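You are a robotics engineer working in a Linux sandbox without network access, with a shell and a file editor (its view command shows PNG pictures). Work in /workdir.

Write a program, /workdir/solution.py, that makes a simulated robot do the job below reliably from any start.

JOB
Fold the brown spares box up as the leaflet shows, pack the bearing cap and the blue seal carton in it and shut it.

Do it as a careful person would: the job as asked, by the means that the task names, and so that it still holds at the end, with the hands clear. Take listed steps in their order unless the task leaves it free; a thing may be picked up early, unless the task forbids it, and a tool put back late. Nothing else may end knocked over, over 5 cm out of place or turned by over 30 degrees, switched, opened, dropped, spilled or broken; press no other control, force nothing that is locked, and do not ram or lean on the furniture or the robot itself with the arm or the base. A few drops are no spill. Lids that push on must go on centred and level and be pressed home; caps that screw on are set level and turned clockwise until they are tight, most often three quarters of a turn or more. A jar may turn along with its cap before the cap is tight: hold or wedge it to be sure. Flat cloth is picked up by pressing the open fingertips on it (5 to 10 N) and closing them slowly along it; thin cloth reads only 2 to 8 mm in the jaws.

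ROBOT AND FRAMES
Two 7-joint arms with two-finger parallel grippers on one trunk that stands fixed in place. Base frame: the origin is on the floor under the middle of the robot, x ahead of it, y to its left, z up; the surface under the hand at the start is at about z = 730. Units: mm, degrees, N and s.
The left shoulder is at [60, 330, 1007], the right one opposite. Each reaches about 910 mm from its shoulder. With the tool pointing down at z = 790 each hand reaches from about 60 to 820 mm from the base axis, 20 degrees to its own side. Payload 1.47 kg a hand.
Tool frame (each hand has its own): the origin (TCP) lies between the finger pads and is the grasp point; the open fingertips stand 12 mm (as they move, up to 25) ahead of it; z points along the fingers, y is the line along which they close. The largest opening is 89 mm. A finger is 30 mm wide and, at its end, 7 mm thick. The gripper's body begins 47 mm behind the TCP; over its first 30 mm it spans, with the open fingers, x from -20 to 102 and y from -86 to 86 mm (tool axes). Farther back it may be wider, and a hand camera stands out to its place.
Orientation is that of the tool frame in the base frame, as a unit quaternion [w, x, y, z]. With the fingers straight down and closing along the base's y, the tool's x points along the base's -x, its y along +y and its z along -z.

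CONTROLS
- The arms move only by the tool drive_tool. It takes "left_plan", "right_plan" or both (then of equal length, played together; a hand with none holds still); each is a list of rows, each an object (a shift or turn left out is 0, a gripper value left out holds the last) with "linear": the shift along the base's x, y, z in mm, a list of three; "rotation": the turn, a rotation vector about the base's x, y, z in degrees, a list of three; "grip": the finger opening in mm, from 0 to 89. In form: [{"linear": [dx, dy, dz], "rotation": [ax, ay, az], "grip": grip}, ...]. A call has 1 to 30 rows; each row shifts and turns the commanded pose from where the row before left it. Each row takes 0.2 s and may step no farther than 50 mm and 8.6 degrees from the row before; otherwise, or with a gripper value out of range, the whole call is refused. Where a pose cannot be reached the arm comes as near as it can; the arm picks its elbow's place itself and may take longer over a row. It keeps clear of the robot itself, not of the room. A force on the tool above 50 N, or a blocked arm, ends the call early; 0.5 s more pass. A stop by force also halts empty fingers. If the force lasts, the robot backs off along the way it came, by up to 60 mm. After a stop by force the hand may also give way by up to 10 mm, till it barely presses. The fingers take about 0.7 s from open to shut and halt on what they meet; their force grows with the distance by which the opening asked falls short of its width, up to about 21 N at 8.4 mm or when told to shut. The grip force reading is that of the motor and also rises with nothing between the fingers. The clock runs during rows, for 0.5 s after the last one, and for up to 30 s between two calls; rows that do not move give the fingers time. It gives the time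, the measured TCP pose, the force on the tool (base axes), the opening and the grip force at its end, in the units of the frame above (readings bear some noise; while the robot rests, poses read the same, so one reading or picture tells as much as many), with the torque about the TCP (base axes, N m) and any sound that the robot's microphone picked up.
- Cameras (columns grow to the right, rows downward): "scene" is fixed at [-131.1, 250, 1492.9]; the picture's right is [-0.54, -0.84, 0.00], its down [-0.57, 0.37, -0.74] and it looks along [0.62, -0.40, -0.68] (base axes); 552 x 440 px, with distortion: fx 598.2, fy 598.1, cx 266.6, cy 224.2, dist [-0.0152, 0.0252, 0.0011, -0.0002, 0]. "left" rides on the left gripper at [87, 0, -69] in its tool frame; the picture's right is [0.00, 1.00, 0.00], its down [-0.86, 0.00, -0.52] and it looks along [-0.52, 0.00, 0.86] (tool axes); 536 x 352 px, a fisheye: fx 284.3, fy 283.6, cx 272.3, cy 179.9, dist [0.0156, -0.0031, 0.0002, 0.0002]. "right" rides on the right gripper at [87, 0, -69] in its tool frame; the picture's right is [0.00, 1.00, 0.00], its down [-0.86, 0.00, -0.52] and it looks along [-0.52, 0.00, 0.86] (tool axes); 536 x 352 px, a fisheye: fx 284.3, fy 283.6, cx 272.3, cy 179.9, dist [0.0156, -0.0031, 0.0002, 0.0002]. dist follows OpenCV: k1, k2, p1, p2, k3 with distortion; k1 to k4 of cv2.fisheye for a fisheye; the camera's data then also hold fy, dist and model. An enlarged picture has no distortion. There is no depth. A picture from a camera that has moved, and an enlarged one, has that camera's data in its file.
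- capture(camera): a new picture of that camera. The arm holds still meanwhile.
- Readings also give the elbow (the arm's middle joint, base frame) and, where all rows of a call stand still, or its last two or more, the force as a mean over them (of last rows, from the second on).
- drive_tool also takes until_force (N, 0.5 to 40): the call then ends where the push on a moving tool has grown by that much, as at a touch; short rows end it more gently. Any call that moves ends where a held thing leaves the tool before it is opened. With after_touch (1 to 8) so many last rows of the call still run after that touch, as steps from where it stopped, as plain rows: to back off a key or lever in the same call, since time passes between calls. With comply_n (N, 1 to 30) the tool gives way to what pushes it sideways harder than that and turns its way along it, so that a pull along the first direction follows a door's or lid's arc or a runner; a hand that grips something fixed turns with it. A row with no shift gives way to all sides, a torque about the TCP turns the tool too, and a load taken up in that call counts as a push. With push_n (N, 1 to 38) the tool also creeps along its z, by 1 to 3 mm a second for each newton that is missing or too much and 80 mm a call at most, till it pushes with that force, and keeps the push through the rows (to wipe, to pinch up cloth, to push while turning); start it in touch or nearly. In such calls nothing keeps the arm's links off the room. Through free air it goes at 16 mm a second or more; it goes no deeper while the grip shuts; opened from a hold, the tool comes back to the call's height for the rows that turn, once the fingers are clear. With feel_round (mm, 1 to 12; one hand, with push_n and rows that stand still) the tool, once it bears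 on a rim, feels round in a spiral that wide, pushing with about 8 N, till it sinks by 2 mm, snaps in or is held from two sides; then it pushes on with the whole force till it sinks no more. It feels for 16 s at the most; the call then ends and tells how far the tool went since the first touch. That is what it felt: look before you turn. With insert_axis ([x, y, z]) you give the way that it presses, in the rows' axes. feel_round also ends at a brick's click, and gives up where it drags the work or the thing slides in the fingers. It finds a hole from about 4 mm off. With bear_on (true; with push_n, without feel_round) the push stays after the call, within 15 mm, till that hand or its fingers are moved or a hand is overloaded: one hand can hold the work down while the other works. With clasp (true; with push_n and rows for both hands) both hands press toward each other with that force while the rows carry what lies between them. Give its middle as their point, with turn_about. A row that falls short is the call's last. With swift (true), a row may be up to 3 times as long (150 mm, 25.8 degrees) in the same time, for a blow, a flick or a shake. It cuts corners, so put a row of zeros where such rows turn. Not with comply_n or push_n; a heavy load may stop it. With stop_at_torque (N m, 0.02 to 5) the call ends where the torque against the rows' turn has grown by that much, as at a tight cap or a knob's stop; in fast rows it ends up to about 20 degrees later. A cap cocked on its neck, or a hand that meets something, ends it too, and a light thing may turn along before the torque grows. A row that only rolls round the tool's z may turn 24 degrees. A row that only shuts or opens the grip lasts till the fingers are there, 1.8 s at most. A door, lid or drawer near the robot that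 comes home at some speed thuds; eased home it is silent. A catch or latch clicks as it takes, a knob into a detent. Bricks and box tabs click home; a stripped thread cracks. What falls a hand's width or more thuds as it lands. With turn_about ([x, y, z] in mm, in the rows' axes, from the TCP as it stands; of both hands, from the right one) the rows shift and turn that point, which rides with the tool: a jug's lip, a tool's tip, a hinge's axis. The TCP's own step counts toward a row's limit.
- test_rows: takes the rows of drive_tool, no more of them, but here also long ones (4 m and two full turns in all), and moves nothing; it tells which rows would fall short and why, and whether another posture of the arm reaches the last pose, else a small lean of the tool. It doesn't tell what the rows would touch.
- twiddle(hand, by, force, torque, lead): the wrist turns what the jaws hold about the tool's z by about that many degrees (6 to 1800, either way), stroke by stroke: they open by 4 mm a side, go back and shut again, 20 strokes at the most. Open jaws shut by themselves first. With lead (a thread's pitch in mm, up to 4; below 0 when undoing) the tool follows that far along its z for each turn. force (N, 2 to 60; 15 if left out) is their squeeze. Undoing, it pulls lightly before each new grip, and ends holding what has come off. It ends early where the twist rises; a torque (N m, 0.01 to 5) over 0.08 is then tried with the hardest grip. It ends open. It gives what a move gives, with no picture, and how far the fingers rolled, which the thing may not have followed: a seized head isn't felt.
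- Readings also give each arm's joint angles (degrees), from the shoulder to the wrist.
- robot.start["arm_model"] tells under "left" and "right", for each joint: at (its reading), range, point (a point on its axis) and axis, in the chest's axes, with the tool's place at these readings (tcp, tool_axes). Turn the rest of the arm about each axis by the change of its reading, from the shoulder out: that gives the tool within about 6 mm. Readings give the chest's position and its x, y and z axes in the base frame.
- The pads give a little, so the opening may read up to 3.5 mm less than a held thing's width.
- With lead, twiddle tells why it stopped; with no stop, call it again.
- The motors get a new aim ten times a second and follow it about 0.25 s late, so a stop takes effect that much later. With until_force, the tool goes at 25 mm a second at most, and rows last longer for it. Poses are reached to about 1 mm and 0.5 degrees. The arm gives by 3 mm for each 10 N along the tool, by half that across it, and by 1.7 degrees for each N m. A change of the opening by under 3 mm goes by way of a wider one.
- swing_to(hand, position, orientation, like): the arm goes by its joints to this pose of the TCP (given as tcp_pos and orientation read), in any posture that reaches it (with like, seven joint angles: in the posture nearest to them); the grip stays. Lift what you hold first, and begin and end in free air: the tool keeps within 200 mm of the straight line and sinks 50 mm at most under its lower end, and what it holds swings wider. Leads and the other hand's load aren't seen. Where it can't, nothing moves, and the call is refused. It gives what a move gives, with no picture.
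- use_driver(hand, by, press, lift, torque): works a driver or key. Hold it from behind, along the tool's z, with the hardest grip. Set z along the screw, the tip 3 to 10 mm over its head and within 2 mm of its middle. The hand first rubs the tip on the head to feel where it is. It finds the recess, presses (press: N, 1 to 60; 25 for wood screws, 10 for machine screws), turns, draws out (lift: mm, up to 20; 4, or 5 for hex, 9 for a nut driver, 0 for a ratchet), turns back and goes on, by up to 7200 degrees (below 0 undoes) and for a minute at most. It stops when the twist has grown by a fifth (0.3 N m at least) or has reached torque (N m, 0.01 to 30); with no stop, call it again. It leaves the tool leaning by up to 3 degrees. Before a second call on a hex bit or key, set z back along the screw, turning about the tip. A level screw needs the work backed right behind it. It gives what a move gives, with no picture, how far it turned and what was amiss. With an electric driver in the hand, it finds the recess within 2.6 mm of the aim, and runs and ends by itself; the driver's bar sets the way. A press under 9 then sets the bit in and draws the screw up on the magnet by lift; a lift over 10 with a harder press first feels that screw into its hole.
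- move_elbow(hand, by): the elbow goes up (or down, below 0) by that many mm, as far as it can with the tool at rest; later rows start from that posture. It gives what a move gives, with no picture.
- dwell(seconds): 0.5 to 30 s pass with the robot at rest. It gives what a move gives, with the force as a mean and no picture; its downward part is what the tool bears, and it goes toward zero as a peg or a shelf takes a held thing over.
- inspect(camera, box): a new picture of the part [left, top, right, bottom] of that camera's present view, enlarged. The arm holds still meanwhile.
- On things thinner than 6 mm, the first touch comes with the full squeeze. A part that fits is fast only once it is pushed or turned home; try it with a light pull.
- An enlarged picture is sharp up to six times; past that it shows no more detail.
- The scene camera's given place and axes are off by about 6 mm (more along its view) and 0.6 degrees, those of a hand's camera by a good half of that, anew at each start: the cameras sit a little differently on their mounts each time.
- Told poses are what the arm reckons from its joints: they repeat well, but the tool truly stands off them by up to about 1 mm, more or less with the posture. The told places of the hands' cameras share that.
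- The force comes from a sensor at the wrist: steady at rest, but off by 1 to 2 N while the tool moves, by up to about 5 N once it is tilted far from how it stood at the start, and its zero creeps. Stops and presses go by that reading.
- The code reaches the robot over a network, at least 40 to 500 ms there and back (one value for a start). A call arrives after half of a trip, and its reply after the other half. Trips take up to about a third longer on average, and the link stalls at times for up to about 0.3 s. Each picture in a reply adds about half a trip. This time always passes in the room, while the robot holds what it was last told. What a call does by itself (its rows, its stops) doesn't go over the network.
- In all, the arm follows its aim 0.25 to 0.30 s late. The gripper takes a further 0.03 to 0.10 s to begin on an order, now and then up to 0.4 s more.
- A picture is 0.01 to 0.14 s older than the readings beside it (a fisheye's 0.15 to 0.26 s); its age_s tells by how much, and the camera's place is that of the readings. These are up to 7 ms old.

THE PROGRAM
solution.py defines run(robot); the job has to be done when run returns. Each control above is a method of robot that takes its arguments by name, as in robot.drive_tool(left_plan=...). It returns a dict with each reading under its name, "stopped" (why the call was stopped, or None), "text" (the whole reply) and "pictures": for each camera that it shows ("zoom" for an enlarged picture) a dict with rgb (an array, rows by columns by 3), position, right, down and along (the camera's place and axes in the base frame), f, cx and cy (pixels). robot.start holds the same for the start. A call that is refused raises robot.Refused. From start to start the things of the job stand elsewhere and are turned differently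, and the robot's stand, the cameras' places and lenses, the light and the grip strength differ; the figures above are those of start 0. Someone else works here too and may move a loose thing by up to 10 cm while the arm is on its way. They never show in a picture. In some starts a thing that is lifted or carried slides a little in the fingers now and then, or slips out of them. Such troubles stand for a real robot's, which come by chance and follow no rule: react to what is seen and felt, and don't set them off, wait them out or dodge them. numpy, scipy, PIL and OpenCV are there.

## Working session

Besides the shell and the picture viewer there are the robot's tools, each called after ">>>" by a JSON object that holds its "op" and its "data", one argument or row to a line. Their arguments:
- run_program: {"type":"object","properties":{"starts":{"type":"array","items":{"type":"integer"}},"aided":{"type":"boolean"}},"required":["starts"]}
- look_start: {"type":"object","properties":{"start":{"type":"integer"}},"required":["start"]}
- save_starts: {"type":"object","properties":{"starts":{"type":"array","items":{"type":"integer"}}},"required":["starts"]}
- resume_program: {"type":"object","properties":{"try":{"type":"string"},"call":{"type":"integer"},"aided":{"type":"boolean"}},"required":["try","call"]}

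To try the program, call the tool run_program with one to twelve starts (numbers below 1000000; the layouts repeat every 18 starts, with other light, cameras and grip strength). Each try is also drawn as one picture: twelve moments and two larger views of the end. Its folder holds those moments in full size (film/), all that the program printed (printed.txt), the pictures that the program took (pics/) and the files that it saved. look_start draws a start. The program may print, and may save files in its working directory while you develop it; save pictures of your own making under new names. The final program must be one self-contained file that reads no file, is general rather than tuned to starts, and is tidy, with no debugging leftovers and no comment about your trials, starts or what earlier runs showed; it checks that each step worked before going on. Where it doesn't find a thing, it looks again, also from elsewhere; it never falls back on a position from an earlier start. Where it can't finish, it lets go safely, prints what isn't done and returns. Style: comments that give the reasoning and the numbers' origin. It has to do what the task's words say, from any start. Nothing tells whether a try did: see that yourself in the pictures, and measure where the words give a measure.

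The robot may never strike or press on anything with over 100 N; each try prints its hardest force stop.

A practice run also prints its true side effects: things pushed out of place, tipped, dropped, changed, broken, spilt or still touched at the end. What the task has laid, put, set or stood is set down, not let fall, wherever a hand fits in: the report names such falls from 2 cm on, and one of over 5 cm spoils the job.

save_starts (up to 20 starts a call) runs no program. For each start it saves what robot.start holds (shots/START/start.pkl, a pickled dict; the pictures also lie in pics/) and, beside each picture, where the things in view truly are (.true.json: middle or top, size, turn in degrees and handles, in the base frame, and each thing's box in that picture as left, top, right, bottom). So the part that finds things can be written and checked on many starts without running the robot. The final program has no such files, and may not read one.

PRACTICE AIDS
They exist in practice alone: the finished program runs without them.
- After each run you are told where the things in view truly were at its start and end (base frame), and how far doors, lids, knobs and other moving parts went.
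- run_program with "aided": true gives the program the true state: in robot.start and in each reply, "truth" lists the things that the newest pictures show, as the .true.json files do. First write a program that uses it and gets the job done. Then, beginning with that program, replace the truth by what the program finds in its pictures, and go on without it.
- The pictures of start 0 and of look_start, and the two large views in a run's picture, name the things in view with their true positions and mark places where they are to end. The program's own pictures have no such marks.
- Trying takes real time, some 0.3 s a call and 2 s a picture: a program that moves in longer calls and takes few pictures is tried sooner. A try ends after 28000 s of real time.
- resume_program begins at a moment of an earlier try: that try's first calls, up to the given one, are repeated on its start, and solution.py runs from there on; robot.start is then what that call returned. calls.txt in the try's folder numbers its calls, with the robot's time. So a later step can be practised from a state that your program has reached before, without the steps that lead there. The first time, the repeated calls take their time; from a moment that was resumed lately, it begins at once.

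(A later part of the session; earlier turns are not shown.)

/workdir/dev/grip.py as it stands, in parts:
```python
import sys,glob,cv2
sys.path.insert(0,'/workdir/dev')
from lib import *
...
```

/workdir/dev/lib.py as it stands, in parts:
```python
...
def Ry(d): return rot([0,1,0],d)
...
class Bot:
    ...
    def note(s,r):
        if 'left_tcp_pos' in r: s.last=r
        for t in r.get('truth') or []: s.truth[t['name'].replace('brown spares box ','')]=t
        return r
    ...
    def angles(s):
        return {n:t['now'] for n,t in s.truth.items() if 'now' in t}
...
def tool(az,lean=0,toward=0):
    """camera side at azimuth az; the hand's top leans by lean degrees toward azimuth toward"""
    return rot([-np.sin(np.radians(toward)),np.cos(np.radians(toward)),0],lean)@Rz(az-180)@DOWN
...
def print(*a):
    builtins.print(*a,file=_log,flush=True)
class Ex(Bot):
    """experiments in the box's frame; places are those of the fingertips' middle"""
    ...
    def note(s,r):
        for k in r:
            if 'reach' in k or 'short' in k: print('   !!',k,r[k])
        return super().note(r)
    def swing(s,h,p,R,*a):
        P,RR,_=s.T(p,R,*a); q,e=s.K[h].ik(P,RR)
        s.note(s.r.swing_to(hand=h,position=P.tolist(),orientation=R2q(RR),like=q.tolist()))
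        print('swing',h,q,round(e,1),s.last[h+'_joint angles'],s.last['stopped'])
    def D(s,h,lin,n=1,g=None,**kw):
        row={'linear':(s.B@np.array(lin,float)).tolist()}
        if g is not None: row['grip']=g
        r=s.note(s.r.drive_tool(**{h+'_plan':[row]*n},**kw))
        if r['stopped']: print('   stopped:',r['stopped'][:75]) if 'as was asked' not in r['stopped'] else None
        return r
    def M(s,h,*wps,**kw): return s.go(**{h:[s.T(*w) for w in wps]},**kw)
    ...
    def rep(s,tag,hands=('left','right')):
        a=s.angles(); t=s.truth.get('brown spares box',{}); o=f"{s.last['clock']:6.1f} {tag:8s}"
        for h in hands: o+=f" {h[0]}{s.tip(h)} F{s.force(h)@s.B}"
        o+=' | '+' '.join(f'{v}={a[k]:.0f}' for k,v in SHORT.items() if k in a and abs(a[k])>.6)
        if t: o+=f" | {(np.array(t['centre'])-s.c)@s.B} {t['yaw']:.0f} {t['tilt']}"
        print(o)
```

>>> {"op": "resume_program", "data": {
  "try": "006_start9",
  "call": 5,
  "aided": true
}}

```text
start 9: the program ran to its end; ended at 97 s after 37 calls; force stops 0; side effects: spares box is still touched; picture: runs/010_start9/film.png
truly, at the start (base frame, mm): brown spares box middle [441.0, -4.0, 731.0], turned 171.0 degrees; bearing cap middle [689.0, 107.0, 742.0], turned -1.0 degrees; brown spares box inside top [441.0, -5.0, 733.0], turned 171.0 degrees; blue seal carton middle [508.0, 283.0, 741.0], turned 109.0 degrees; brown spares box back wall middle [423.0, -115.0, 731.0], turned to -0.0 degrees (shut 90.0, open 0.0); brown spares box left back ear middle [549.0, -134.0, 731.0], turned to 0.0 degrees (shut 90.0, open 0.0); brown spares box lid middle [406.0, -220.0, 731.0], turned to 0.0 degrees (shut 90.0, open 0.0); brown spares box left side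 middle [567.0, -24.0, 731.0], turned to 0.0 degrees (shut 90.0, open 0.0); brown spares box left lid wing middle [521.0, -242.0, 731.0], turned to 0.0 degrees (shut 90.0, open 0.0); brown spares box right back ear middle [298.0, -94.0, 731.0], turned to 0.0 degrees (shut 90.0, open 0.0); brown spares box right lid wing middle [290.0, -205.0, 731.0], turned to 0.0 degrees (shut 90.0, open 0.0); brown spares box right side middle [315.0, 16.0, 731.0], turned to 0.0 degrees (shut 90.0, open 0.0); brown spares box inner wall middle [468.0, 164.0, 731.0], turned to -0.0 degrees (shut 90.0, open 0.0); brown spares box wall top middle [463.0, 136.0, 731.0], turned to -0.0 degrees (shut 90.0, open 0.0); brown spares box front wall middle [459.0, 107.0, 731.0], turned to -0.0 degrees (shut 90.0, open 0.0); brown spares box lid flap middle [390.0, -321.0, 731.0], turned to 0.0 degrees (shut 90.0, open 0.0)
truly, at the end (base frame, mm): brown spares box middle [443.0, -8.0, 731.0], turned 171.0 degrees; bearing cap middle [689.0, 107.0, 742.0], turned -1.0 degrees; brown spares box inside top [443.0, -10.0, 733.0], turned 171.0 degrees; blue seal carton middle [508.0, 283.0, 741.0], turned 109.0 degrees; brown spares box right side middle [317.0, 11.0, 732.0], turned to 0.6 degrees (shut 90.0, open 0.0); brown spares box front wall middle [461.0, 102.0, 732.0], turned to 0.0 degrees (shut 90.0, open 0.0); brown spares box right front ear middle [335.0, 122.0, 732.0], turned to -0.0 degrees (shut 90.0, open 0.0); brown spares box wall top middle [465.0, 131.0, 732.0], turned to -0.0 degrees (shut 90.0, open 0.0); brown spares box left side middle [569.0, -28.0, 731.0], turned to 0.1 degrees (shut 90.0, open 0.0); brown spares box left front ear middle [586.0, 83.0, 732.0], turned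 to 0.0 degrees (shut 90.0, open 0.0); brown spares box inner wall middle [469.0, 159.0, 732.0], turned to -0.0 degrees (shut 90.0, open 0.0); brown spares box right back ear middle [300.0, -99.0, 732.0], turned to 0.0 degrees (shut 90.0, open 0.0); brown spares box back wall middle [426.0, -119.0, 731.0], turned to 0.0 degrees (shut 90.0, open 0.0); brown spares box left back ear middle [551.0, -139.0, 732.0], turned to 0.0 degrees (shut 90.0, open 0.0); brown spares box right lid wing middle [293.0, -210.0, 732.0], turned to 0.0 degrees (shut 90.0, open 0.0); brown spares box lid middle [409.0, -225.0, 732.0], turned to -0.0 degrees (shut 90.0, open 0.0)
truly, parts that move: brown spares box back wall turns from 90 (shut) to 0 (open) degrees: -0 at the start, -0 to -0 on the way, 0 at the end; brown spares box left back ear turns from 90 (shut) to 0 (open) degrees: 0 at the start, 0 to 0 on the way, 0 at the end; brown spares box lid turns from 90 (shut) to 0 (open) degrees: 0 at the start, 0 to 0 on the way, -0 at the end; brown spares box left side turns from 90 (shut) to 0 (open) degrees: 0 at the start, 0 to 0.1 on the way, 0.1 at the end; brown spares box left lid wing turns from 90 (shut) to 0 (open) degrees: 0 at the start, 0 to 0 on the way, 0 at the end; brown spares box right back ear turns from 90 (shut) to 0 (open) degrees: 0 at the start, 0 to 0 on the way, 0 at the end; brown spares box right lid wing turns from 90 (shut) to 0 (open) degrees: 0 at the start, 0 to 0 on the way, 0 at the end; brown spares box right side turns from 90 (shut) to 0 (open) degrees: 0 at the start, 0 to 0.6 on the way, 0.6 at the end
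```

```bash
cd /workdir; cat $(ls -d runs/* | tail -1)/log.txt | cut -c1-150
```

```text
  18.6 bear     l[31.2 39.7  6.2] F[-6.3 10.3 30. ] r[-163.   -20.3   15.7] F[0.1 0.  0.3] |  | [ 1.1 -0.8  1. ] 171 0
  26.2 press    l[31.8 39.1  6.4] F[-5.5  9.6 29.4] r[-157.3   19.3    0.3] F[ 0.2 -1.   2.9] |  | [ 1.1 -0.8  1. ] 171 0
  29.3 edge     l[32.1 38.7  6.4] F[-4.6  8.8 28.9] r[-150.7   19.4    0.2] F[-1.4 -0.   1.2] |  | [ 1.3 -1.8  1. ] 171 0
  30.3 pre      l[32.2 38.6  6.4] F[-4.4  8.6 28.6] r[-150.8   19.4    0.5] F[-3.2 -0.9  2.6] |  | [ 1.3 -1.8  1. ] 171 0
  31.9 arc20    l[32.4 38.1  6.4] F[-2.9  7.4 27.8] r[-145.8   19.1   15.7] F[0.2 0.1 0.1] |  | [ 1.3 -1.8  1. ] 171 0
  33.0 off      r[-160.3   19.5   16. ] F[0.1 0.2 0.2] |  | [ 1.3 -1.8  1. ] 171 0
  38.5 press    l[32.5 37.8  6.3] F[-2.8  7.6 29.4] r[-158.2   21.2    0.3] F[-0.4 -1.6  4.4] |  | [ 2.4 -2.7  1. ] 171 0
  42.0 edge     l[32.6 37.7  6.3] F[-2.2  7.3 28.9] r[-150.2   20.5    0.3] F[-2.4  0.5  2.8] |  | [ 2.4 -2.7  1. ] 171 0
  43.0 pre      l[32.6 37.7  6.3] F[-2.1  7.2 28.8] r[-150.3   20.4    0.4] F[-3.8 -0.6  3.4] |  | [ 2.4 -2.7  1. ] 171 0
  45.0 arc30    l[33.  37.5  6.1] F[-1.8  6.7 28.5] r[-140.5   20.7   24.2] F[-0.1  0.2  0. ] |  | [ 2.4 -2.7  1. ] 171 0
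  46.0 off      r[-155.7   20.7   23.8] F[0.  0.4 0.2] |  | [ 2.4 -2.7  1. ] 171 0
  51.4 press    l[33.  37.3  6.1] F[-1.6  6.6 28.4] r[-158.    20.6    0.3] F[-0.5  0.3  2.9] |  | [ 2.4 -2.7  1. ] 171 0
  55.0 edge     l[33.1 37.2  6.1] F[-1.5  6.2 28.3] r[-150.1   19.8    0.5] F[-1.7  0.2  1.5] |  | [ 2.4 -2.7  1. ] 171 0
  56.0 pre      l[33.1 37.2  6.1] F[-1.4  6.5 28.2] r[-149.9   19.8    0.5] F[-3.5 -0.3  2.5] |  | [ 2.4 -2.7  1. ] 171 0
  59.4 arc45    l[33.2 37.   6.1] F[-1.2  6.  28.1] r[-133.    19.4   34.6] F[ 0.1 -0.2  0.3] |  | [ 2.6 -3.6  1. ] 171 0
  60.4 off      r[-147.8   19.1   34.9] F[0.1 0.1 0. ] |  | [ 2.6 -3.6  1. ] 171 0
  65.9 press    l[33.2 36.7  6.1] F[-1.   5.9 27.9] r[-158.3   20.3    0.4] F[ 0.2 -1.3  3.1] |  | [ 2.6 -3.6  1. ] 171 0
  69.5 edge     l[33.2 36.6  6.1] F[-1.   5.5 27.9] r[-149.9   19.8    0.6] F[-1.7 -0.3  3.2] |  | [ 2.6 -3.6  1. ] 171 0
  70.5 pre      l[33.2 36.5  6.1] F[-0.8  5.5 27.8] r[-149.7   19.8    0.4] F[-3.7 -0.7  3.5] |  | [ 2.6 -3.6  1. ] 171 0
  73.7 arc60    l[33.3 36.4  6.1] F[-0.9  5.4 28. ] r[-122.2   19.3   42.8] F[ 0.1 -0.1  0.2] |  | [ 2.6 -3.6  1. ] 171 0
  74.7 off      r[-137.3   19.4   42.5] F[0.1 0.1 0.2] |  | [ 2.6 -3.6  1. ] 171 0
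  86.5 wait     r[-158.    19.4   11.8] F[ 0.2 -0.1  0.1] |  | [ 2.6 -3.6  1. ] 171 0
  97.3 wait     r[-158.    19.4   11.8] F[ 0.1 -0.1  0.4] |  | [ 2.6 -3.6  1. ] 171 0
79.64096212387085
```

```bash
cd /workdir; cat > solution.py <<'EOF'
import sys; sys.path.insert(0,'/workdir/dev')
from lib import *
def run(robot):
    b=Ex(robot); t0=time.time(); H=['right']
    RL=tool(0,20,80)
    g=70
    def RRf(lean,tilt): return Ry(-tilt)@tool(90,lean,-90)
    RR=RRf(45,4); f=1 if RR[0,1]<0 else -1; b.f['right']=f
    b.swing('left',[0,50,200],RL); b.swing('right',[-162,-10,200],RR,g,f)
    b.M('left',([0,40,15],RL))
    b.D('left',[0,0,-2],12,until_force=4); b.rep('touch')
    b.D('left',[0,0,0],5,push_n=20,bear_on=True,insert_axis=[0,0,-1]);b.rep('bear')
    L=51
    def arc(a): return np.array([-L*np.cos(np.radians(a)),0,L*np.sin(np.radians(a))])
    for lean,top,pre in ((45,30,4),(30,30,4),(45,45,6)):
        RR=RRf(lean,4)
        b.M('right',([-160,0,50],RR,g,f));  b.M('right',([-160,0,18],RR,g,f))
        b.D('right',[0,0,-1],20,until_force=2)
        b.D('right',[0,0,-1]); b.rep(f'press{lean}')
        b.D('right',[1,0,0],20,until_force=4); b.rep('edge')
        b.D('right',[pre,0,0]); b.rep('pre')
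        A=np.arange(0,top+1,5.)
        for a0,a1 in zip(A,A[1:]):
            b.D('right',arc(a1)-arc(a0)); b.rep(f'arc{a1}',H)
            if a1>=15 and b.angles()['right side']<3: break
        b.D('right',[-15,0,0]); b.rep('off',H)
        if b.angles()['right side']>8: break
    print(time.time()-t0)
EOF
```

```text
(no output)
```

>>> {"op": "run_program", "data": {
  "starts": [9],
  "aided": true
}}

```text
start 9: the program ran to its end; ended at 53 s after 35 calls; force stops 0; side effects: spares box is still touched; picture: runs/011_start9/film.png
truly, at the start (base frame, mm): brown spares box middle [441.0, -4.0, 731.0], turned 171.0 degrees; bearing cap middle [689.0, 107.0, 742.0], turned -1.0 degrees; brown spares box inside top [441.0, -5.0, 733.0], turned 171.0 degrees; blue seal carton middle [508.0, 283.0, 741.0], turned 109.0 degrees; brown spares box back wall middle [423.0, -115.0, 731.0], turned to -0.0 degrees (shut 90.0, open 0.0); brown spares box left back ear middle [549.0, -134.0, 731.0], turned to 0.0 degrees (shut 90.0, open 0.0); brown spares box lid middle [406.0, -220.0, 731.0], turned to 0.0 degrees (shut 90.0, open 0.0); brown spares box left side middle [567.0, -24.0, 731.0], turned to 0.0 degrees (shut 90.0, open 0.0); brown spares box left lid wing middle [521.0, -242.0, 731.0], turned to 0.0 degrees (shut 90.0, open 0.0); brown spares box right back ear middle [298.0, -94.0, 731.0], turned to 0.0 degrees (shut 90.0, open 0.0); brown spares box right lid wing middle [290.0, -205.0, 731.0], turned to 0.0 degrees (shut 90.0, open 0.0); brown spares box right side middle [315.0, 16.0, 731.0], turned to 0.0 degrees (shut 90.0, open 0.0); brown spares box inner wall middle [468.0, 164.0, 731.0], turned to -0.0 degrees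 (shut 90.0, open 0.0); brown spares box wall top middle [463.0, 136.0, 731.0], turned to -0.0 degrees (shut 90.0, open 0.0); brown spares box front wall middle [459.0, 107.0, 731.0], turned to -0.0 degrees (shut 90.0, open 0.0); brown spares box lid flap middle [390.0, -321.0, 731.0], turned to 0.0 degrees (shut 90.0, open 0.0)
truly, at the end (base frame, mm): brown spares box middle [442.0, -5.0, 731.0], turned 171.0 degrees; bearing cap middle [689.0, 107.0, 742.0], turned -1.0 degrees; brown spares box inside top [442.0, -6.0, 733.0], turned 171.0 degrees; blue seal carton middle [508.0, 283.0, 741.0], turned 109.0 degrees; brown spares box right side middle [317.0, 16.0, 731.0], turned to 0.0 degrees (shut 90.0, open 0.0); brown spares box front wall middle [461.0, 106.0, 731.0], turned to 0.0 degrees (shut 90.0, open 0.0); brown spares box wall top middle [465.0, 135.0, 732.0], turned to -0.0 degrees (shut 90.0, open 0.0); brown spares box right back ear middle [299.0, -95.0, 732.0], turned to 0.0 degrees (shut 90.0, open 0.0); brown spares box inner wall middle [470.0, 163.0, 732.0], turned to -0.0 degrees (shut 90.0, open 0.0); brown spares box right front ear middle [335.0, 127.0, 732.0], turned to 0.0 degrees (shut 90.0, open 0.0); brown spares box left side middle [568.0, -25.0, 731.0], turned to 0.0 degrees (shut 90.0, open 0.0); brown spares box left front ear middle [586.0, 86.0, 732.0], turned to 0.0 degrees (shut 90.0, open 0.0); brown spares box back wall middle [424.0, -116.0, 731.0], turned to 0.0 degrees (shut 90.0, open 0.0); brown spares box left back ear middle [550.0, -135.0, 732.0], turned to 0.0 degrees (shut 90.0, open 0.0); brown spares box right lid wing middle [291.0, -206.0, 732.0], turned to -0.0 degrees (shut 90.0, open 0.0); brown spares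 box lid middle [407.0, -221.0, 732.0], turned to -0.0 degrees (shut 90.0, open 0.0)
truly, parts that move: brown spares box back wall turns from 90 (shut) to 0 (open) degrees: -0 at the start, -0 to -0 on the way, 0 at the end; brown spares box left back ear turns from 90 (shut) to 0 (open) degrees: 0 at the start, 0 to 0 on the way, 0 at the end; brown spares box lid turns from 90 (shut) to 0 (open) degrees: 0 at the start, 0 to 0 on the way, -0 at the end; brown spares box left side turns from 90 (shut) to 0 (open) degrees: 0 at the start, 0 to 0 on the way, 0 at the end; brown spares box left lid wing turns from 90 (shut) to 0 (open) degrees: 0 at the start, 0 to 0 on the way, 0 at the end; brown spares box right back ear turns from 90 (shut) to 0 (open) degrees: 0 at the start, 0 to 0 on the way, 0 at the end; brown spares box right lid wing turns from 90 (shut) to 0 (open) degrees: 0 at the start, 0 to 0 on the way, -0 at the end; brown spares box right side turns from 90 (shut) to 0 (open) degrees: 0 at the start, 0 to 0 on the way, 0 at the end
```

```bash
cd /workdir; cat $(ls -d runs/* | tail -1)/log.txt | cut -c1-150
```

```text
swing left [ 27.1   0.6   0.1 120.7  23.5  58.    5.6] 0.0 [34.8, 0.6, -7.7, 120.7, 23.4, 57.8, 5.6] None
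swing right [ 51.1 -27.3  -0.1 159.3  72.4  19.  -96.1] 0.0 [50.4, -27.5, 0.8, 159.4, 72.4, 18.9, -95.6] None
  10.6 touch    l[ 0.1 39.9  4.3] F[ 0.1 -0.2  1.6] r[-171.9  -15.   203.8] F[-1.9 -0.   0.7] |  | [0. 0. 1.] 171 0
  12.4 bear     l[ 0.9 39.6  3.1] F[-6.8  2.2 19.3] r[-172.3  -15.   203.7] F[-1.9 -0.   0.6] |  | [1.  0.2 1. ] 171 0
  18.9 press45  l[ 1.1 39.5  3.1] F[-6.4  2.  19.3] r[-161.3   -0.2   10.7] F[-2.1 -1.7  3.3] |  | [1.  0.2 1. ] 171 0
  20.6 edge     l[ 1.1 39.5  3.1] F[-6.3  1.8 19.2] r[-160.8   -0.2   10.7] F[-1.9 -0.3  1. ] |  | [1.  0.2 1. ] 171 0
  21.6 pre      l[ 1.2 39.5  3.1] F[-6.1  2.  18.9] r[-160.    -0.    10.9] F[-6.1 -0.3  3.6] |  | [1.  0.2 1. ] 171 0
  22.6 arc5.0   r[-156.3    0.2   14.2] F[-1.9 -0.4  0.6] |  | [1.  0.2 1. ] 171 0
  23.6 arc10.0  r[-155.2    0.3   18.3] F[-1.9 -0.1  0.7] |  | [1.  0.2 1. ] 171 0
  24.7 arc15.0  r[-154.7    0.4   22.9] F[-1.8  0.1  0.6] |  | [1.  0.2 1. ] 171 0
  25.7 off      r[-169.    -0.    22.4] F[-1.6  0.1  0.5] |  | [1.  0.2 1. ] 171 0
  32.7 press30  l[ 1.5 39.3  3. ] F[-5.4  2.8 20.3] r[-159.    -0.2    7.7] F[-0.5  0.3  2.9] |  | [ 1.1 -0.8  1. ] 171 0
  34.5 edge     l[ 1.6 39.2  3. ] F[-5.3  2.6 20.2] r[-158.9   -0.1    7.8] F[-1.2  0.3  1.7] |  | [ 1.1 -0.8  1. ] 171 0
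  35.5 pre      l[ 1.6 39.   2.8] F[-5.2  2.4 20.1] r[-156.5    0.2    7.9] F[-3.4  0.1  4.7] |  | [ 1.1 -0.8  1. ] 171 0
  36.6 arc5.0   r[-154.1    0.3   10.8] F[-1.3  0.4  0.3] |  | [ 1.1 -0.8  1. ] 171 0
  37.6 arc10.0  r[-152.9    0.    15.4] F[-1.3  0.2  0.2] |  | [ 1.1 -0.8  1. ] 171 0
  38.6 arc15.0  r[-152.4   -0.6   19.9] F[-1.3  0.2  0.5] |  | [ 1.1 -0.8  1. ] 171 0
  39.6 off      r[-167.5    0.1   20.2] F[-1.5  0.5  0.3] |  | [ 1.1 -0.8  1. ] 171 0
  45.6 press45  l[ 1.8 39.   2.8] F[-4.7  2.4 19.9] r[-160.8   -0.4   10.8] F[-2.9  0.8  2.9] |  | [ 1.1 -0.8  1. ] 171 0
  47.3 edge     l[ 1.8 39.   2.8] F[-4.7  2.3 19.8] r[-160.1   -0.6   10.6] F[-1.9 -0.3  1.6] |  | [ 1.1 -0.8  1. ] 171 0
  48.3 pre      l[ 1.8 38.9  2.8] F[-4.6  2.2 19.6] r[-159.8   -0.5   10.7] F[-9.5  0.5  3.9] |  | [ 1.1 -0.8  1. ] 171 0
  49.3 arc5.0   r[-153.8   -0.1   14.4] F[-1.7  0.   0.6] |  | [ 1.1 -0.8  1. ] 171 0
  50.4 arc10.0  r[-153.2   -0.5   18.8] F[-1.7  0.1  0.6] |  | [ 1.1 -0.8  1. ] 171 0
  51.4 arc15.0  r[-151.9   -0.2   22.8] F[-1.9 -0.1  0.9] |  | [ 1.1 -0.8  1. ] 171 0
  52.4 off      r[-166.4   -0.7   22.4] F[-1.9 -0.   0.9] |  | [ 1.1 -0.8  1. ] 171 0
53.4468948841095
```

```bash
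cd /workdir; cat > solution.py <<'EOF'
import sys; sys.path.insert(0,'/workdir/dev')
from lib import *
def run(robot):
    b=Ex(robot); t0=time.time(); H=['right']
    g=70
    def RRf(lean,tilt): return Ry(-tilt)@tool(90,lean,-90)
    RR=RRf(45,4); f=1 if RR[0,1]<0 else -1; b.f['right']=f
    L=51
    def arc(a): return np.array([-L*np.cos(np.radians(a)),0,L*np.sin(np.radians(a))])
    for lean,top,pre in ((45,30,3),(45,45,3),(45,60,3)):
        RR=RRf(lean,4)
        b.M('right',([-160,0,60],RR,g,f));  b.M('right',([-160,0,18],RR,g,f))
        b.D('right',[0,0,-1],20,until_force=2)
        b.D('right',[0,0,.8]); b.rep(f'press{lean}')
        b.D('right',[1.5,0,0],30,until_force=3); b.rep('edge')
        b.D('right',[pre,0,0]); b.rep('pre')
        a=b.angles()['right side']
        A=np.arange(a,top+1,5.)
        for a0,a1 in zip(A,A[1:]):
            b.D('right',arc(a1)-arc(a0)); b.rep(f'arc{a1:.0f}',H)
            if a1>=15 and b.angles()['right side']<3: break
        b.D('right',[-15,0,0]); b.rep('off',H)
        if b.angles()['right side']>8: break
    for x in (-120,-110,-100,-90,-80,-70,-60):
        if b.angles()['right side']<8: break
        b.M('right',([-165,0,40],RR,g,f),([-165,0,12],RR,g,f))
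        b.M('right',([-150,0,16],RR,g,f),([-135,0,32],RR,g,f),([x,0,40],RR,g,f),step=8); b.rep(f'x{x}',H)
        b.M('right',([-150,0,40],RR,g,f)); b.rep('off',H)
    for i in range(2):
        b.note(robot.dwell(seconds=10)); b.rep(f'wait',H)
    print(time.time()-t0)
EOF
```

```text
(no output)
```

>>> {"op": "resume_program", "data": {
  "try": "011_start9",
  "call": 5,
  "aided": true
}}

```text
start 9: the program ran to its end; ended at 75 s after 32 calls; force stops 0; side effects: spares box is still touched; picture: runs/012_start9/film.png
truly, at the start (base frame, mm): brown spares box middle [441.0, -4.0, 731.0], turned 171.0 degrees; bearing cap middle [689.0, 107.0, 742.0], turned -1.0 degrees; brown spares box inside top [441.0, -5.0, 733.0], turned 171.0 degrees; blue seal carton middle [508.0, 283.0, 741.0], turned 109.0 degrees; brown spares box back wall middle [423.0, -115.0, 731.0], turned to -0.0 degrees (shut 90.0, open 0.0); brown spares box left back ear middle [549.0, -134.0, 731.0], turned to 0.0 degrees (shut 90.0, open 0.0); brown spares box lid middle [406.0, -220.0, 731.0], turned to 0.0 degrees (shut 90.0, open 0.0); brown spares box left side middle [567.0, -24.0, 731.0], turned to 0.0 degrees (shut 90.0, open 0.0); brown spares box left lid wing middle [521.0, -242.0, 731.0], turned to 0.0 degrees (shut 90.0, open 0.0); brown spares box right back ear middle [298.0, -94.0, 731.0], turned to 0.0 degrees (shut 90.0, open 0.0); brown spares box right lid wing middle [290.0, -205.0, 731.0], turned to 0.0 degrees (shut 90.0, open 0.0); brown spares box right side middle [315.0, 16.0, 731.0], turned to 0.0 degrees (shut 90.0, open 0.0); brown spares box inner wall middle [468.0, 164.0, 731.0], turned to -0.0 degrees (shut 90.0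, open 0.0); brown spares box wall top middle [463.0, 136.0, 731.0], turned to -0.0 degrees (shut 90.0, open 0.0); brown spares box front wall middle [459.0, 107.0, 731.0], turned to -0.0 degrees (shut 90.0, open 0.0); brown spares box lid flap middle [390.0, -321.0, 731.0], turned to 0.0 degrees (shut 90.0, open 0.0)
truly, at the end (base frame, mm): brown spares box middle [445.0, -6.0, 731.0], turned 171.0 degrees; bearing cap middle [689.0, 107.0, 742.0], turned -1.0 degrees; brown spares box inside top [445.0, -8.0, 733.0], turned 171.0 degrees; blue seal carton middle [508.0, 283.0, 741.0], turned 109.0 degrees; brown spares box right side middle [320.0, 13.0, 731.0], turned to 0.0 degrees (shut 90.0, open 0.0); brown spares box front wall middle [462.0, 105.0, 731.0], turned to 0.0 degrees (shut 90.0, open 0.0); brown spares box wall top middle [467.0, 134.0, 732.0], turned to -0.0 degrees (shut 90.0, open 0.0); brown spares box right back ear middle [303.0, -97.0, 732.0], turned to 0.0 degrees (shut 90.0, open 0.0); brown spares box inner wall middle [471.0, 162.0, 732.0], turned to -0.0 degrees (shut 90.0, open 0.0); brown spares box right front ear middle [337.0, 124.0, 732.0], turned to 0.0 degrees (shut 90.0, open 0.0); brown spares box left side middle [571.0, -25.0, 732.0], turned to 0.0 degrees (shut 90.0, open 0.0); brown spares box left front ear middle [588.0, 86.0, 732.0], turned to 0.0 degrees (shut 90.0, open 0.0); brown spares box back wall middle [428.0, -117.0, 731.0], turned to 0.0 degrees (shut 90.0, open 0.0); brown spares box left back ear middle [554.0, -136.0, 732.0], turned to 0.0 degrees (shut 90.0, open 0.0); brown spares box right lid wing middle [296.0, -208.0, 732.0], turned to 0.0 degrees (shut 90.0, open 0.0); brown spares box lid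 middle [412.0, -223.0, 732.0], turned to -0.0 degrees (shut 90.0, open 0.0)
truly, parts that move: brown spares box back wall turns from 90 (shut) to 0 (open) degrees: -0 at the start, -0 to -0 on the way, 0 at the end; brown spares box left back ear turns from 90 (shut) to 0 (open) degrees: 0 at the start, 0 to 0 on the way, 0 at the end; brown spares box lid turns from 90 (shut) to 0 (open) degrees: 0 at the start, 0 to 0 on the way, -0 at the end; brown spares box left side turns from 90 (shut) to 0 (open) degrees: 0 at the start, 0 to 0 on the way, 0 at the end; brown spares box left lid wing turns from 90 (shut) to 0 (open) degrees: 0 at the start, 0 to 0 on the way, 0 at the end; brown spares box right back ear turns from 90 (shut) to 0 (open) degrees: 0 at the start, 0 to 0 on the way, 0 at the end; brown spares box right lid wing turns from 90 (shut) to 0 (open) degrees: 0 at the start, 0 to 0 on the way, 0 at the end; brown spares box right side turns from 90 (shut) to 0 (open) degrees: 0 at the start, 0 to 7.9 on the way, 0 at the end
```

```bash
cd /workdir; cat $(ls -d runs/* | tail -1)/log.txt | cut -c1-150
```

```text
  18.9 press45  l[ 0.2 39.4  2.9] F[-6.5  2.  19.1] r[-160.     0.4   11. ] F[-1.9 -0.   0.7] |  | [0. 0. 1.] 171 0
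  21.3 edge     l[ 1.3 39.2  3.1] F[-4.4  1.3 17.9] r[-151.8   -0.3   12.2] F[-2.4 -0.3  0.7] |  | [ 1.1 -0.8  1. ] 171 0
  22.3 pre      l[ 1.9 39.   3. ] F[-4.5  2.3 19.6] r[-151.4    0.    11.8] F[-5.2 -0.   0.4] |  | [ 2.1 -0.7  1. ] 171 0
  23.4 arc5     r[-150.8   -0.    14.8] F[-5.   0.1 -0.5] | Rs=4 | [ 2.1 -0.7  1. ] 171 0
  24.4 arc10    r[-147.8    0.2   20.6] F[-1.9  0.1  0.7] |  | [ 2.1 -0.7  1. ] 171 0
  25.4 arc15    r[-147.8   -0.2   24.8] F[-2.  -0.   0.5] |  | [ 2.1 -0.7  1. ] 171 0
  26.5 off      r[-161.6    0.2   25.3] F[-1.7  0.1  0.9] |  | [ 2.1 -0.7  1. ] 171 0
  32.2 press45  l[ 2.3 38.9  2.9] F[-3.2  1.7 19.1] r[-160.2    0.7   11.1] F[-2.1  0.2  0.7] |  | [ 2.1 -0.7  1. ] 171 0
  34.8 edge     l[ 2.3 38.8  2.9] F[-3.3  1.5 18.9] r[-150.9    1.3   12.1] F[-2.5  0.1  0.6] |  | [ 2.1 -0.7  1. ] 171 0
  35.8 pre      l[ 2.4 38.9  2.9] F[-2.9  1.3 18.6] r[-150.7    1.    12.2] F[-6.5  0.3  1.1] |  | [ 2.1 -0.7  1. ] 171 0
  36.8 arc5     r[-150.2    0.8   15. ] F[-5.7  0.5 -0.5] | Rs=4 | [ 2.1 -0.7  1. ] 171 0
  37.9 arc10    r[-146.     0.9   20.5] F[-1.8  0.1  0.8] |  | [ 3.3 -1.5  1. ] 171 0
  38.9 arc15    r[-145.7    1.2   24.8] F[-1.8  0.   0.6] |  | [ 3.3 -1.5  1. ] 171 0
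  39.9 off      r[-160.9    1.    24.5] F[-1.9 -0.   0.6] |  | [ 3.3 -1.5  1. ] 171 0
  45.7 press45  l[ 3.  38.4  3. ] F[-3.2  1.4 20.5] r[-159.7   -0.2   11.1] F[-1.9 -0.   0.9] |  | [ 3.3 -1.5  1. ] 171 0
  48.5 edge     l[ 3.  38.4  3. ] F[-3.3  1.4 20.5] r[-149.9    0.3   11.5] F[-2.7 -0.3  0.7] |  | [ 3.3 -1.5  1. ] 171 0
  49.5 pre      l[ 3.1 38.4  3. ] F[-2.8  1.4 20.3] r[-149.9    0.4   11.5] F[-6.4  0.1  0.7] |  | [ 3.3 -1.5  1. ] 171 0
  50.5 arc5     r[-149.2    0.2   14.8] F[-6.5  0.6 -0.5] | Rs=4 | [ 3.3 -1.5  1. ] 171 0
  51.5 arc10    r[-148.7   -0.1   18.8] F[-6.   0.5 -0.7] | Rs=8 | [ 3.3 -1.5  1. ] 171 0
  52.5 arc15    r[-144.3    0.5   24.1] F[-2.  -0.   0.6] |  | [ 3.3 -1.5  1. ] 171 0
  53.5 off      r[-159.1   -0.1   24.8] F[-1.8  0.   0.6] |  | [ 3.3 -1.5  1. ] 171 0
  64.3 wait     r[-159.1   -0.3   24.5] F[-1.9 -0.   0.6] |  | [ 3.3 -1.5  1. ] 171 0
  75.1 wait     r[-159.2   -0.3   24.5] F[-1.9 -0.   0.7] |  | [ 3.3 -1.5  1. ] 171 0
83.42645120620728
```

```bash
cd /workdir; python3 - <<'EOF'
s=open('solution.py').read()
s=s.replace("((45,30,3),(45,45,3),(45,60,3))","((45,45,8),(45,45,11))")
s=s.replace("    L=51\n","    L=51\n    b.D('left',[0,0,0],5,push_n=32,bear_on=True,insert_axis=[0,0,-1]);b.rep('bear')\n")
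s=s.replace("b.D('right',[0,0,.8])","b.D('right',[0,0,.5])")
open('solution.py','w').write(s)
EOF
```

```text
(no output)
```

>>> {"op": "resume_program", "data": {
  "try": "011_start9",
  "call": 5,
  "aided": true
}}

```text
start 9: the program ran to its end; ended at 67 s after 23 calls; force stops 1, the hardest at 50 N; side effects: spares box is still touched; picture: runs/013_start9/film.png
truly, at the start (base frame, mm): brown spares box middle [441.0, -4.0, 731.0], turned 171.0 degrees; bearing cap middle [689.0, 107.0, 742.0], turned -1.0 degrees; brown spares box inside top [441.0, -5.0, 733.0], turned 171.0 degrees; blue seal carton middle [508.0, 283.0, 741.0], turned 109.0 degrees; brown spares box back wall middle [423.0, -115.0, 731.0], turned to -0.0 degrees (shut 90.0, open 0.0); brown spares box left back ear middle [549.0, -134.0, 731.0], turned to 0.0 degrees (shut 90.0, open 0.0); brown spares box lid middle [406.0, -220.0, 731.0], turned to 0.0 degrees (shut 90.0, open 0.0); brown spares box left side middle [567.0, -24.0, 731.0], turned to 0.0 degrees (shut 90.0, open 0.0); brown spares box left lid wing middle [521.0, -242.0, 731.0], turned to 0.0 degrees (shut 90.0, open 0.0); brown spares box right back ear middle [298.0, -94.0, 731.0], turned to 0.0 degrees (shut 90.0, open 0.0); brown spares box right lid wing middle [290.0, -205.0, 731.0], turned to 0.0 degrees (shut 90.0, open 0.0); brown spares box right side middle [315.0, 16.0, 731.0], turned to 0.0 degrees (shut 90.0, open 0.0); brown spares box inner wall middle [468.0, 164.0, 731.0], turned to -0.0 degrees (shut 90.0, open 0.0); brown spares box wall top middle [463.0, 136.0, 731.0], turned to -0.0 degrees (shut 90.0, open 0.0); brown spares box front wall middle [459.0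, 107.0, 731.0], turned to -0.0 degrees (shut 90.0, open 0.0); brown spares box lid flap middle [390.0, -321.0, 731.0], turned to 0.0 degrees (shut 90.0, open 0.0)
truly, at the end (base frame, mm): brown spares box middle [476.0, -12.0, 731.0], turned 171.0 degrees; bearing cap middle [689.0, 107.0, 742.0], turned -1.0 degrees; brown spares box inside top [476.0, -14.0, 733.0], turned 171.0 degrees; blue seal carton middle [508.0, 283.0, 741.0], turned 109.0 degrees; brown spares box right side middle [351.0, 8.0, 732.0], turned to 0.4 degrees (shut 90.0, open 0.0); brown spares box front wall middle [494.0, 99.0, 732.0], turned to 0.0 degrees (shut 90.0, open 0.0); brown spares box wall top middle [498.0, 128.0, 732.0], turned to -0.0 degrees (shut 90.0, open 0.0); brown spares box right back ear middle [334.0, -102.0, 732.0], turned to 0.0 degrees (shut 90.0, open 0.0); brown spares box right front ear middle [369.0, 119.0, 732.0], turned to 0.0 degrees (shut 90.0, open 0.0); brown spares box inner wall middle [503.0, 156.0, 732.0], turned to -0.0 degrees (shut 90.0, open 0.0); brown spares box back wall middle [459.0, -123.0, 731.0], turned to 0.0 degrees (shut 90.0, open 0.0); brown spares box left side middle [602.0, -32.0, 732.0], turned to 0.0 degrees (shut 90.0, open 0.0); brown spares box left front ear middle [619.0, 79.0, 732.0], turned to 0.0 degrees (shut 90.0, open 0.0); brown spares box right lid wing middle [326.0, -213.0, 732.0], turned to 0.0 degrees (shut 90.0, open 0.0); brown spares box left back ear middle [584.0, -142.0, 732.0], turned to 0.0 degrees (shut 90.0, open 0.0); brown spares box lid middle [442.0, -228.0, 731.0], turned to -0.0 degrees (shut 90.0, open 0.0)
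truly, parts that move: brown spares box back wall turns from 90 (shut) to 0 (open) degrees: -0 at the start, -0 to -0 on the way, 0 at the end; brown spares box left back ear turns from 90 (shut) to 0 (open) degrees: 0 at the start, 0 to 0 on the way, 0 at the end; brown spares box lid turns from 90 (shut) to 0 (open) degrees: 0 at the start, 0 to 0 on the way, -0 at the end; brown spares box left side turns from 90 (shut) to 0 (open) degrees: 0 at the start, 0 to 0.1 on the way, 0 at the end; brown spares box left lid wing turns from 90 (shut) to 0 (open) degrees: 0 at the start, 0 to 0 on the way, 0 at the end; brown spares box right back ear turns from 90 (shut) to 0 (open) degrees: 0 at the start, 0 to 0 on the way, 0 at the end; brown spares box right lid wing turns from 90 (shut) to 0 (open) degrees: 0 at the start, 0 to 0 on the way, 0 at the end; brown spares box right side turns from 90 (shut) to 0 (open) degrees: 0 at the start, 0 to 1 on the way, 0.4 at the end
```

```bash
cd /workdir; cat $(ls -d runs/* | tail -1)/log.txt | cut -c1-150
```

```text
  14.2 bear     l[ 0.5 39.4  2.6] F[-11.1   5.2  31.5] r[-173.5  -15.1  204. ] F[-1.9 -0.   0.8] |  | [ 0.2 -1.   1. ] 171 0
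  20.7 press45  l[ 0.8 39.   2.7] F[-10.6   4.8  31.4] r[-160.6   -0.2   11.1] F[-1.9  0.1  0.7] |  | [ 0.2 -1.   1. ] 171 0
  23.1 edge     l[ 1.5 38.6  2.7] F[-9.2  4.2 30.5] r[-151.7    0.5   11.5] F[-1.8  0.   0.7] |  | [ 1.1 -0.8  1. ] 171 0
   stopped: stopped in row 1 (left hand): the force on the tool passed its limit at 50 
  24.7 pre      l[ 4.2 38.9  4. ] F[-0.3  0.1  3. ] r[-148.    -0.6   11.4] F[-2.8 -0.3  1. ] |  | [ 5.1 -0.2  1. ] 171 0
  25.8 arc5     r[-147.7   -0.2   15.5] F[-1.9 -0.   0.6] | Rs=1 | [ 5.1 -0.2  1. ] 171 0
  26.8 arc10    r[-146.6   -1.    19.8] F[-2.  -0.   0.8] | Rs=1 | [ 5.1 -0.2  1. ] 171 0
  27.8 arc15    r[-145.3   -0.3   23.7] F[-2.  -0.   0.8] | Rs=1 | [ 5.1 -0.2  1. ] 171 0
  28.8 off      r[-160.6   -0.3   23.8] F[-2.1 -0.1  0.6] | Rs=1 | [ 5.1 -0.2  1. ] 171 0
  34.6 press45  l[ 4.3 38.7  4.5] F[-0.1 -0.4  1.5] r[-160.1    0.3   11. ] F[-1.7  0.1  1.1] | Rs=1 | [ 5.1 -0.2  1. ] 171 0
  40.0 edge     l[ 4.5 38.8  4.6] F[ 0.4 -0.2  0.9] r[-128.2    1.4   11.8] F[-2.2  0.2  0.7] |  | [25.5 -1.   1. ] 171 0
  41.0 pre      l[ 4.8 39.   4.8] F[0.3 0.  0.8] r[-118.3    1.3   11.5] F[-3.   0.1  0.5] |  | [34.8 -2.6  1. ] 171 0
  42.0 arc5     r[-117.7    0.9   15.4] F[-1.7  0.1  0.8] |  | [34.8 -2.6  1. ] 171 0
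  43.0 arc10    r[-116.8    2.    20.6] F[-2.   0.3  1. ] |  | [34.8 -2.6  1. ] 171 0
  44.0 arc15    r[-116.3    1.1   24.3] F[-1.9 -0.   0.7] |  | [34.8 -2.6  1. ] 171 0
  45.1 off      r[-130.6    0.7   24.6] F[-2.1  0.2  0.7] |  | [34.8 -2.6  1. ] 171 0
  55.9 wait     r[-130.5    0.7   24.6] F[-1.8  0.   0.7] |  | [34.8 -2.6  1. ] 171 0
  66.7 wait     r[-130.5    0.7   24.5] F[-2.1 -0.1  0.8] |  | [34.8 -2.6  1. ] 171 0
78.45958137512207
```

```bash
cd /workdir; cat > solution.py <<'EOF'
import sys; sys.path.insert(0,'/workdir/dev')
from lib import *
def run(robot):
    b=Ex(robot); t0=time.time(); H=['right']
    g=70
    def RRf(lean,tilt): return Ry(-tilt)@tool(90,lean,-90)
    RR=RRf(45,4); f=1 if RR[0,1]<0 else -1; b.f['right']=f
    L=51
    def arc(a): return np.array([-L*np.cos(np.radians(a)),0,L*np.sin(np.radians(a))])
    for lean,top,pre in ((45,45,7),(45,45,9)):
        RR=RRf(lean,4)
        b.M('right',([-158,0,60],RR,g,f));  b.M('right',([-158,0,18],RR,g,f))
        b.D('right',[0,0,-1],20,until_force=2)
        b.D('right',[0,0,.5]); b.rep(f'press{lean}')
        b.D('right',[1.5,0,0],30,until_force=3); b.rep('edge')
        for i in range(pre):
            b.D('right',[1,0,0]); b.rep('pre')
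        a=b.angles()['right side']
        A=np.r_[0,3,6,9,12,15,np.arange(20,top+1,5.)]
        for a0,a1 in zip(A,A[1:]):
            b.D('right',arc(a1)-arc(a0)); b.rep(f'arc{a1:.0f}',H)
            if a1>=9 and b.angles()['right side']<3: break
        b.D('right',[-15,0,0]); b.rep('off',H)
        if b.angles()['right side']>8: break
    for x in (-120,-110,-100,-90,-80,-70,-60):
        if b.angles()['right side']<8: break
        b.M('right',([-165,0,40],RR,g,f),([-165,0,12],RR,g,f))
        b.M('right',([-150,0,16],RR,g,f),([-135,0,32],RR,g,f),([x,0,40],RR,g,f),step=8); b.rep(f'x{x}',H)
        b.M('right',([-150,0,40],RR,g,f)); b.rep('off',H)
    b.note(robot.dwell(seconds=10)); b.rep(f'wait',H)
    b.M('right',([-150,0,100],RR,g,f),([-40,-200,100],RR,g,f),([-40,-200,20],RR,g,f))
    b.D('right',[0,0,-1],20,until_force=2); b.D('right',[0,0,-2]); b.rep('oncard',H)
    for i in range(5):
        b.D('right',[0,-2,0]); b.rep('slide',H)
    print(time.time()-t0)
EOF
```

```text
(no output)
```

>>> {"op": "resume_program", "data": {
  "try": "011_start9",
  "call": 5,
  "aided": true
}}

```text
start 9: the program ran to its end; ended at 81 s after 48 calls; force stops 0; side effects: spares box is still touched; spares box lid is still touched; picture: runs/014_start9/film.png
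truly, at the start (base frame, mm): brown spares box middle [441.0, -4.0, 731.0], turned 171.0 degrees; bearing cap middle [689.0, 107.0, 742.0], turned -1.0 degrees; brown spares box inside top [441.0, -5.0, 733.0], turned 171.0 degrees; blue seal carton middle [508.0, 283.0, 741.0], turned 109.0 degrees; brown spares box back wall middle [423.0, -115.0, 731.0], turned to -0.0 degrees (shut 90.0, open 0.0); brown spares box left back ear middle [549.0, -134.0, 731.0], turned to 0.0 degrees (shut 90.0, open 0.0); brown spares box lid middle [406.0, -220.0, 731.0], turned to 0.0 degrees (shut 90.0, open 0.0); brown spares box left side middle [567.0, -24.0, 731.0], turned to 0.0 degrees (shut 90.0, open 0.0); brown spares box left lid wing middle [521.0, -242.0, 731.0], turned to 0.0 degrees (shut 90.0, open 0.0); brown spares box right back ear middle [298.0, -94.0, 731.0], turned to 0.0 degrees (shut 90.0, open 0.0); brown spares box right lid wing middle [290.0, -205.0, 731.0], turned to 0.0 degrees (shut 90.0, open 0.0); brown spares box right side middle [315.0, 16.0, 731.0], turned to 0.0 degrees (shut 90.0, open 0.0); brown spares box inner wall middle [468.0, 164.0, 731.0], turned to -0.0 degrees (shut 90.0, open 0.0); brown spares box wall top middle [463.0, 136.0, 731.0], turned to -0.0 degrees (shut 90.0, open 0.0); brown spares box front wall middle [459.0, 107.0, 731.0], turned to -0.0 degrees (shut 90.0, open 0.0); brown spares box lid flap middle [390.0, -321.0, 731.0], turned to 0.0 degrees (shut 90.0, open 0.0)
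truly, at the end (base frame, mm): brown spares box middle [449.0, -6.0, 731.0], turned 172.0 degrees; bearing cap middle [689.0, 107.0, 742.0], turned -1.0 degrees; brown spares box inside top [449.0, -8.0, 733.0], turned 172.0 degrees; blue seal carton middle [508.0, 283.0, 741.0], turned 109.0 degrees; brown spares box lid middle [419.0, -224.0, 731.0], turned to -0.0 degrees (shut 90.0, open 0.0); brown spares box front wall middle [465.0, 105.0, 732.0], turned to 0.0 degrees (shut 90.0, open 0.0); brown spares box wall top middle [469.0, 133.0, 732.0], turned to -0.0 degrees (shut 90.0, open 0.0); brown spares box right lid wing middle [303.0, -211.0, 731.0], turned to 0.0 degrees (shut 90.0, open 0.0); brown spares box lid flap middle [405.0, -325.0, 731.0], turned to 0.0 degrees (shut 90.0, open 0.0); brown spares box back wall middle [434.0, -118.0, 731.0], turned to 0.0 degrees (shut 90.0, open 0.0); brown spares box inner wall middle [473.0, 161.0, 732.0], turned to -0.0 degrees (shut 90.0, open 0.0); brown spares box left lid wing middle [534.0, -243.0, 732.0], turned to 0.0 degrees (shut 90.0, open 0.0); brown spares box left side middle [575.0, -24.0, 732.0], turned to 0.0 degrees (shut 90.0, open 0.0); brown spares box right side middle [323.0, 11.0, 732.0], turned to 0.0 degrees (shut 90.0, open 0.0); brown spares box left front ear middle [591.0, 87.0, 732.0], turned to 0.0 degrees (shut 90.0, open 0.0); brown spares box right front ear middle [339.0, 123.0, 732.0], turned to 0.0 degrees (shut 90.0, open 0.0)
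truly, parts that move: brown spares box back wall turns from 90 (shut) to 0 (open) degrees: -0 at the start, -0 to -0 on the way, 0 at the end; brown spares box left back ear turns from 90 (shut) to 0 (open) degrees: 0 at the start, 0 to 0 on the way, 0 at the end; brown spares box lid turns from 90 (shut) to 0 (open) degrees: 0 at the start, 0 to 0 on the way, -0 at the end; brown spares box left side turns from 90 (shut) to 0 (open) degrees: 0 at the start, 0 to 0 on the way, 0 at the end; brown spares box left lid wing turns from 90 (shut) to 0 (open) degrees: 0 at the start, 0 to 0 on the way, 0 at the end; brown spares box right back ear turns from 90 (shut) to 0 (open) degrees: 0 at the start, 0 to 0 on the way, 0 at the end; brown spares box right lid wing turns from 90 (shut) to 0 (open) degrees: 0 at the start, 0 to 0 on the way, 0 at the end; brown spares box right side turns from 90 (shut) to 0 (open) degrees: 0 at the start, 0 to 12.7 on the way, 0 at the end
```

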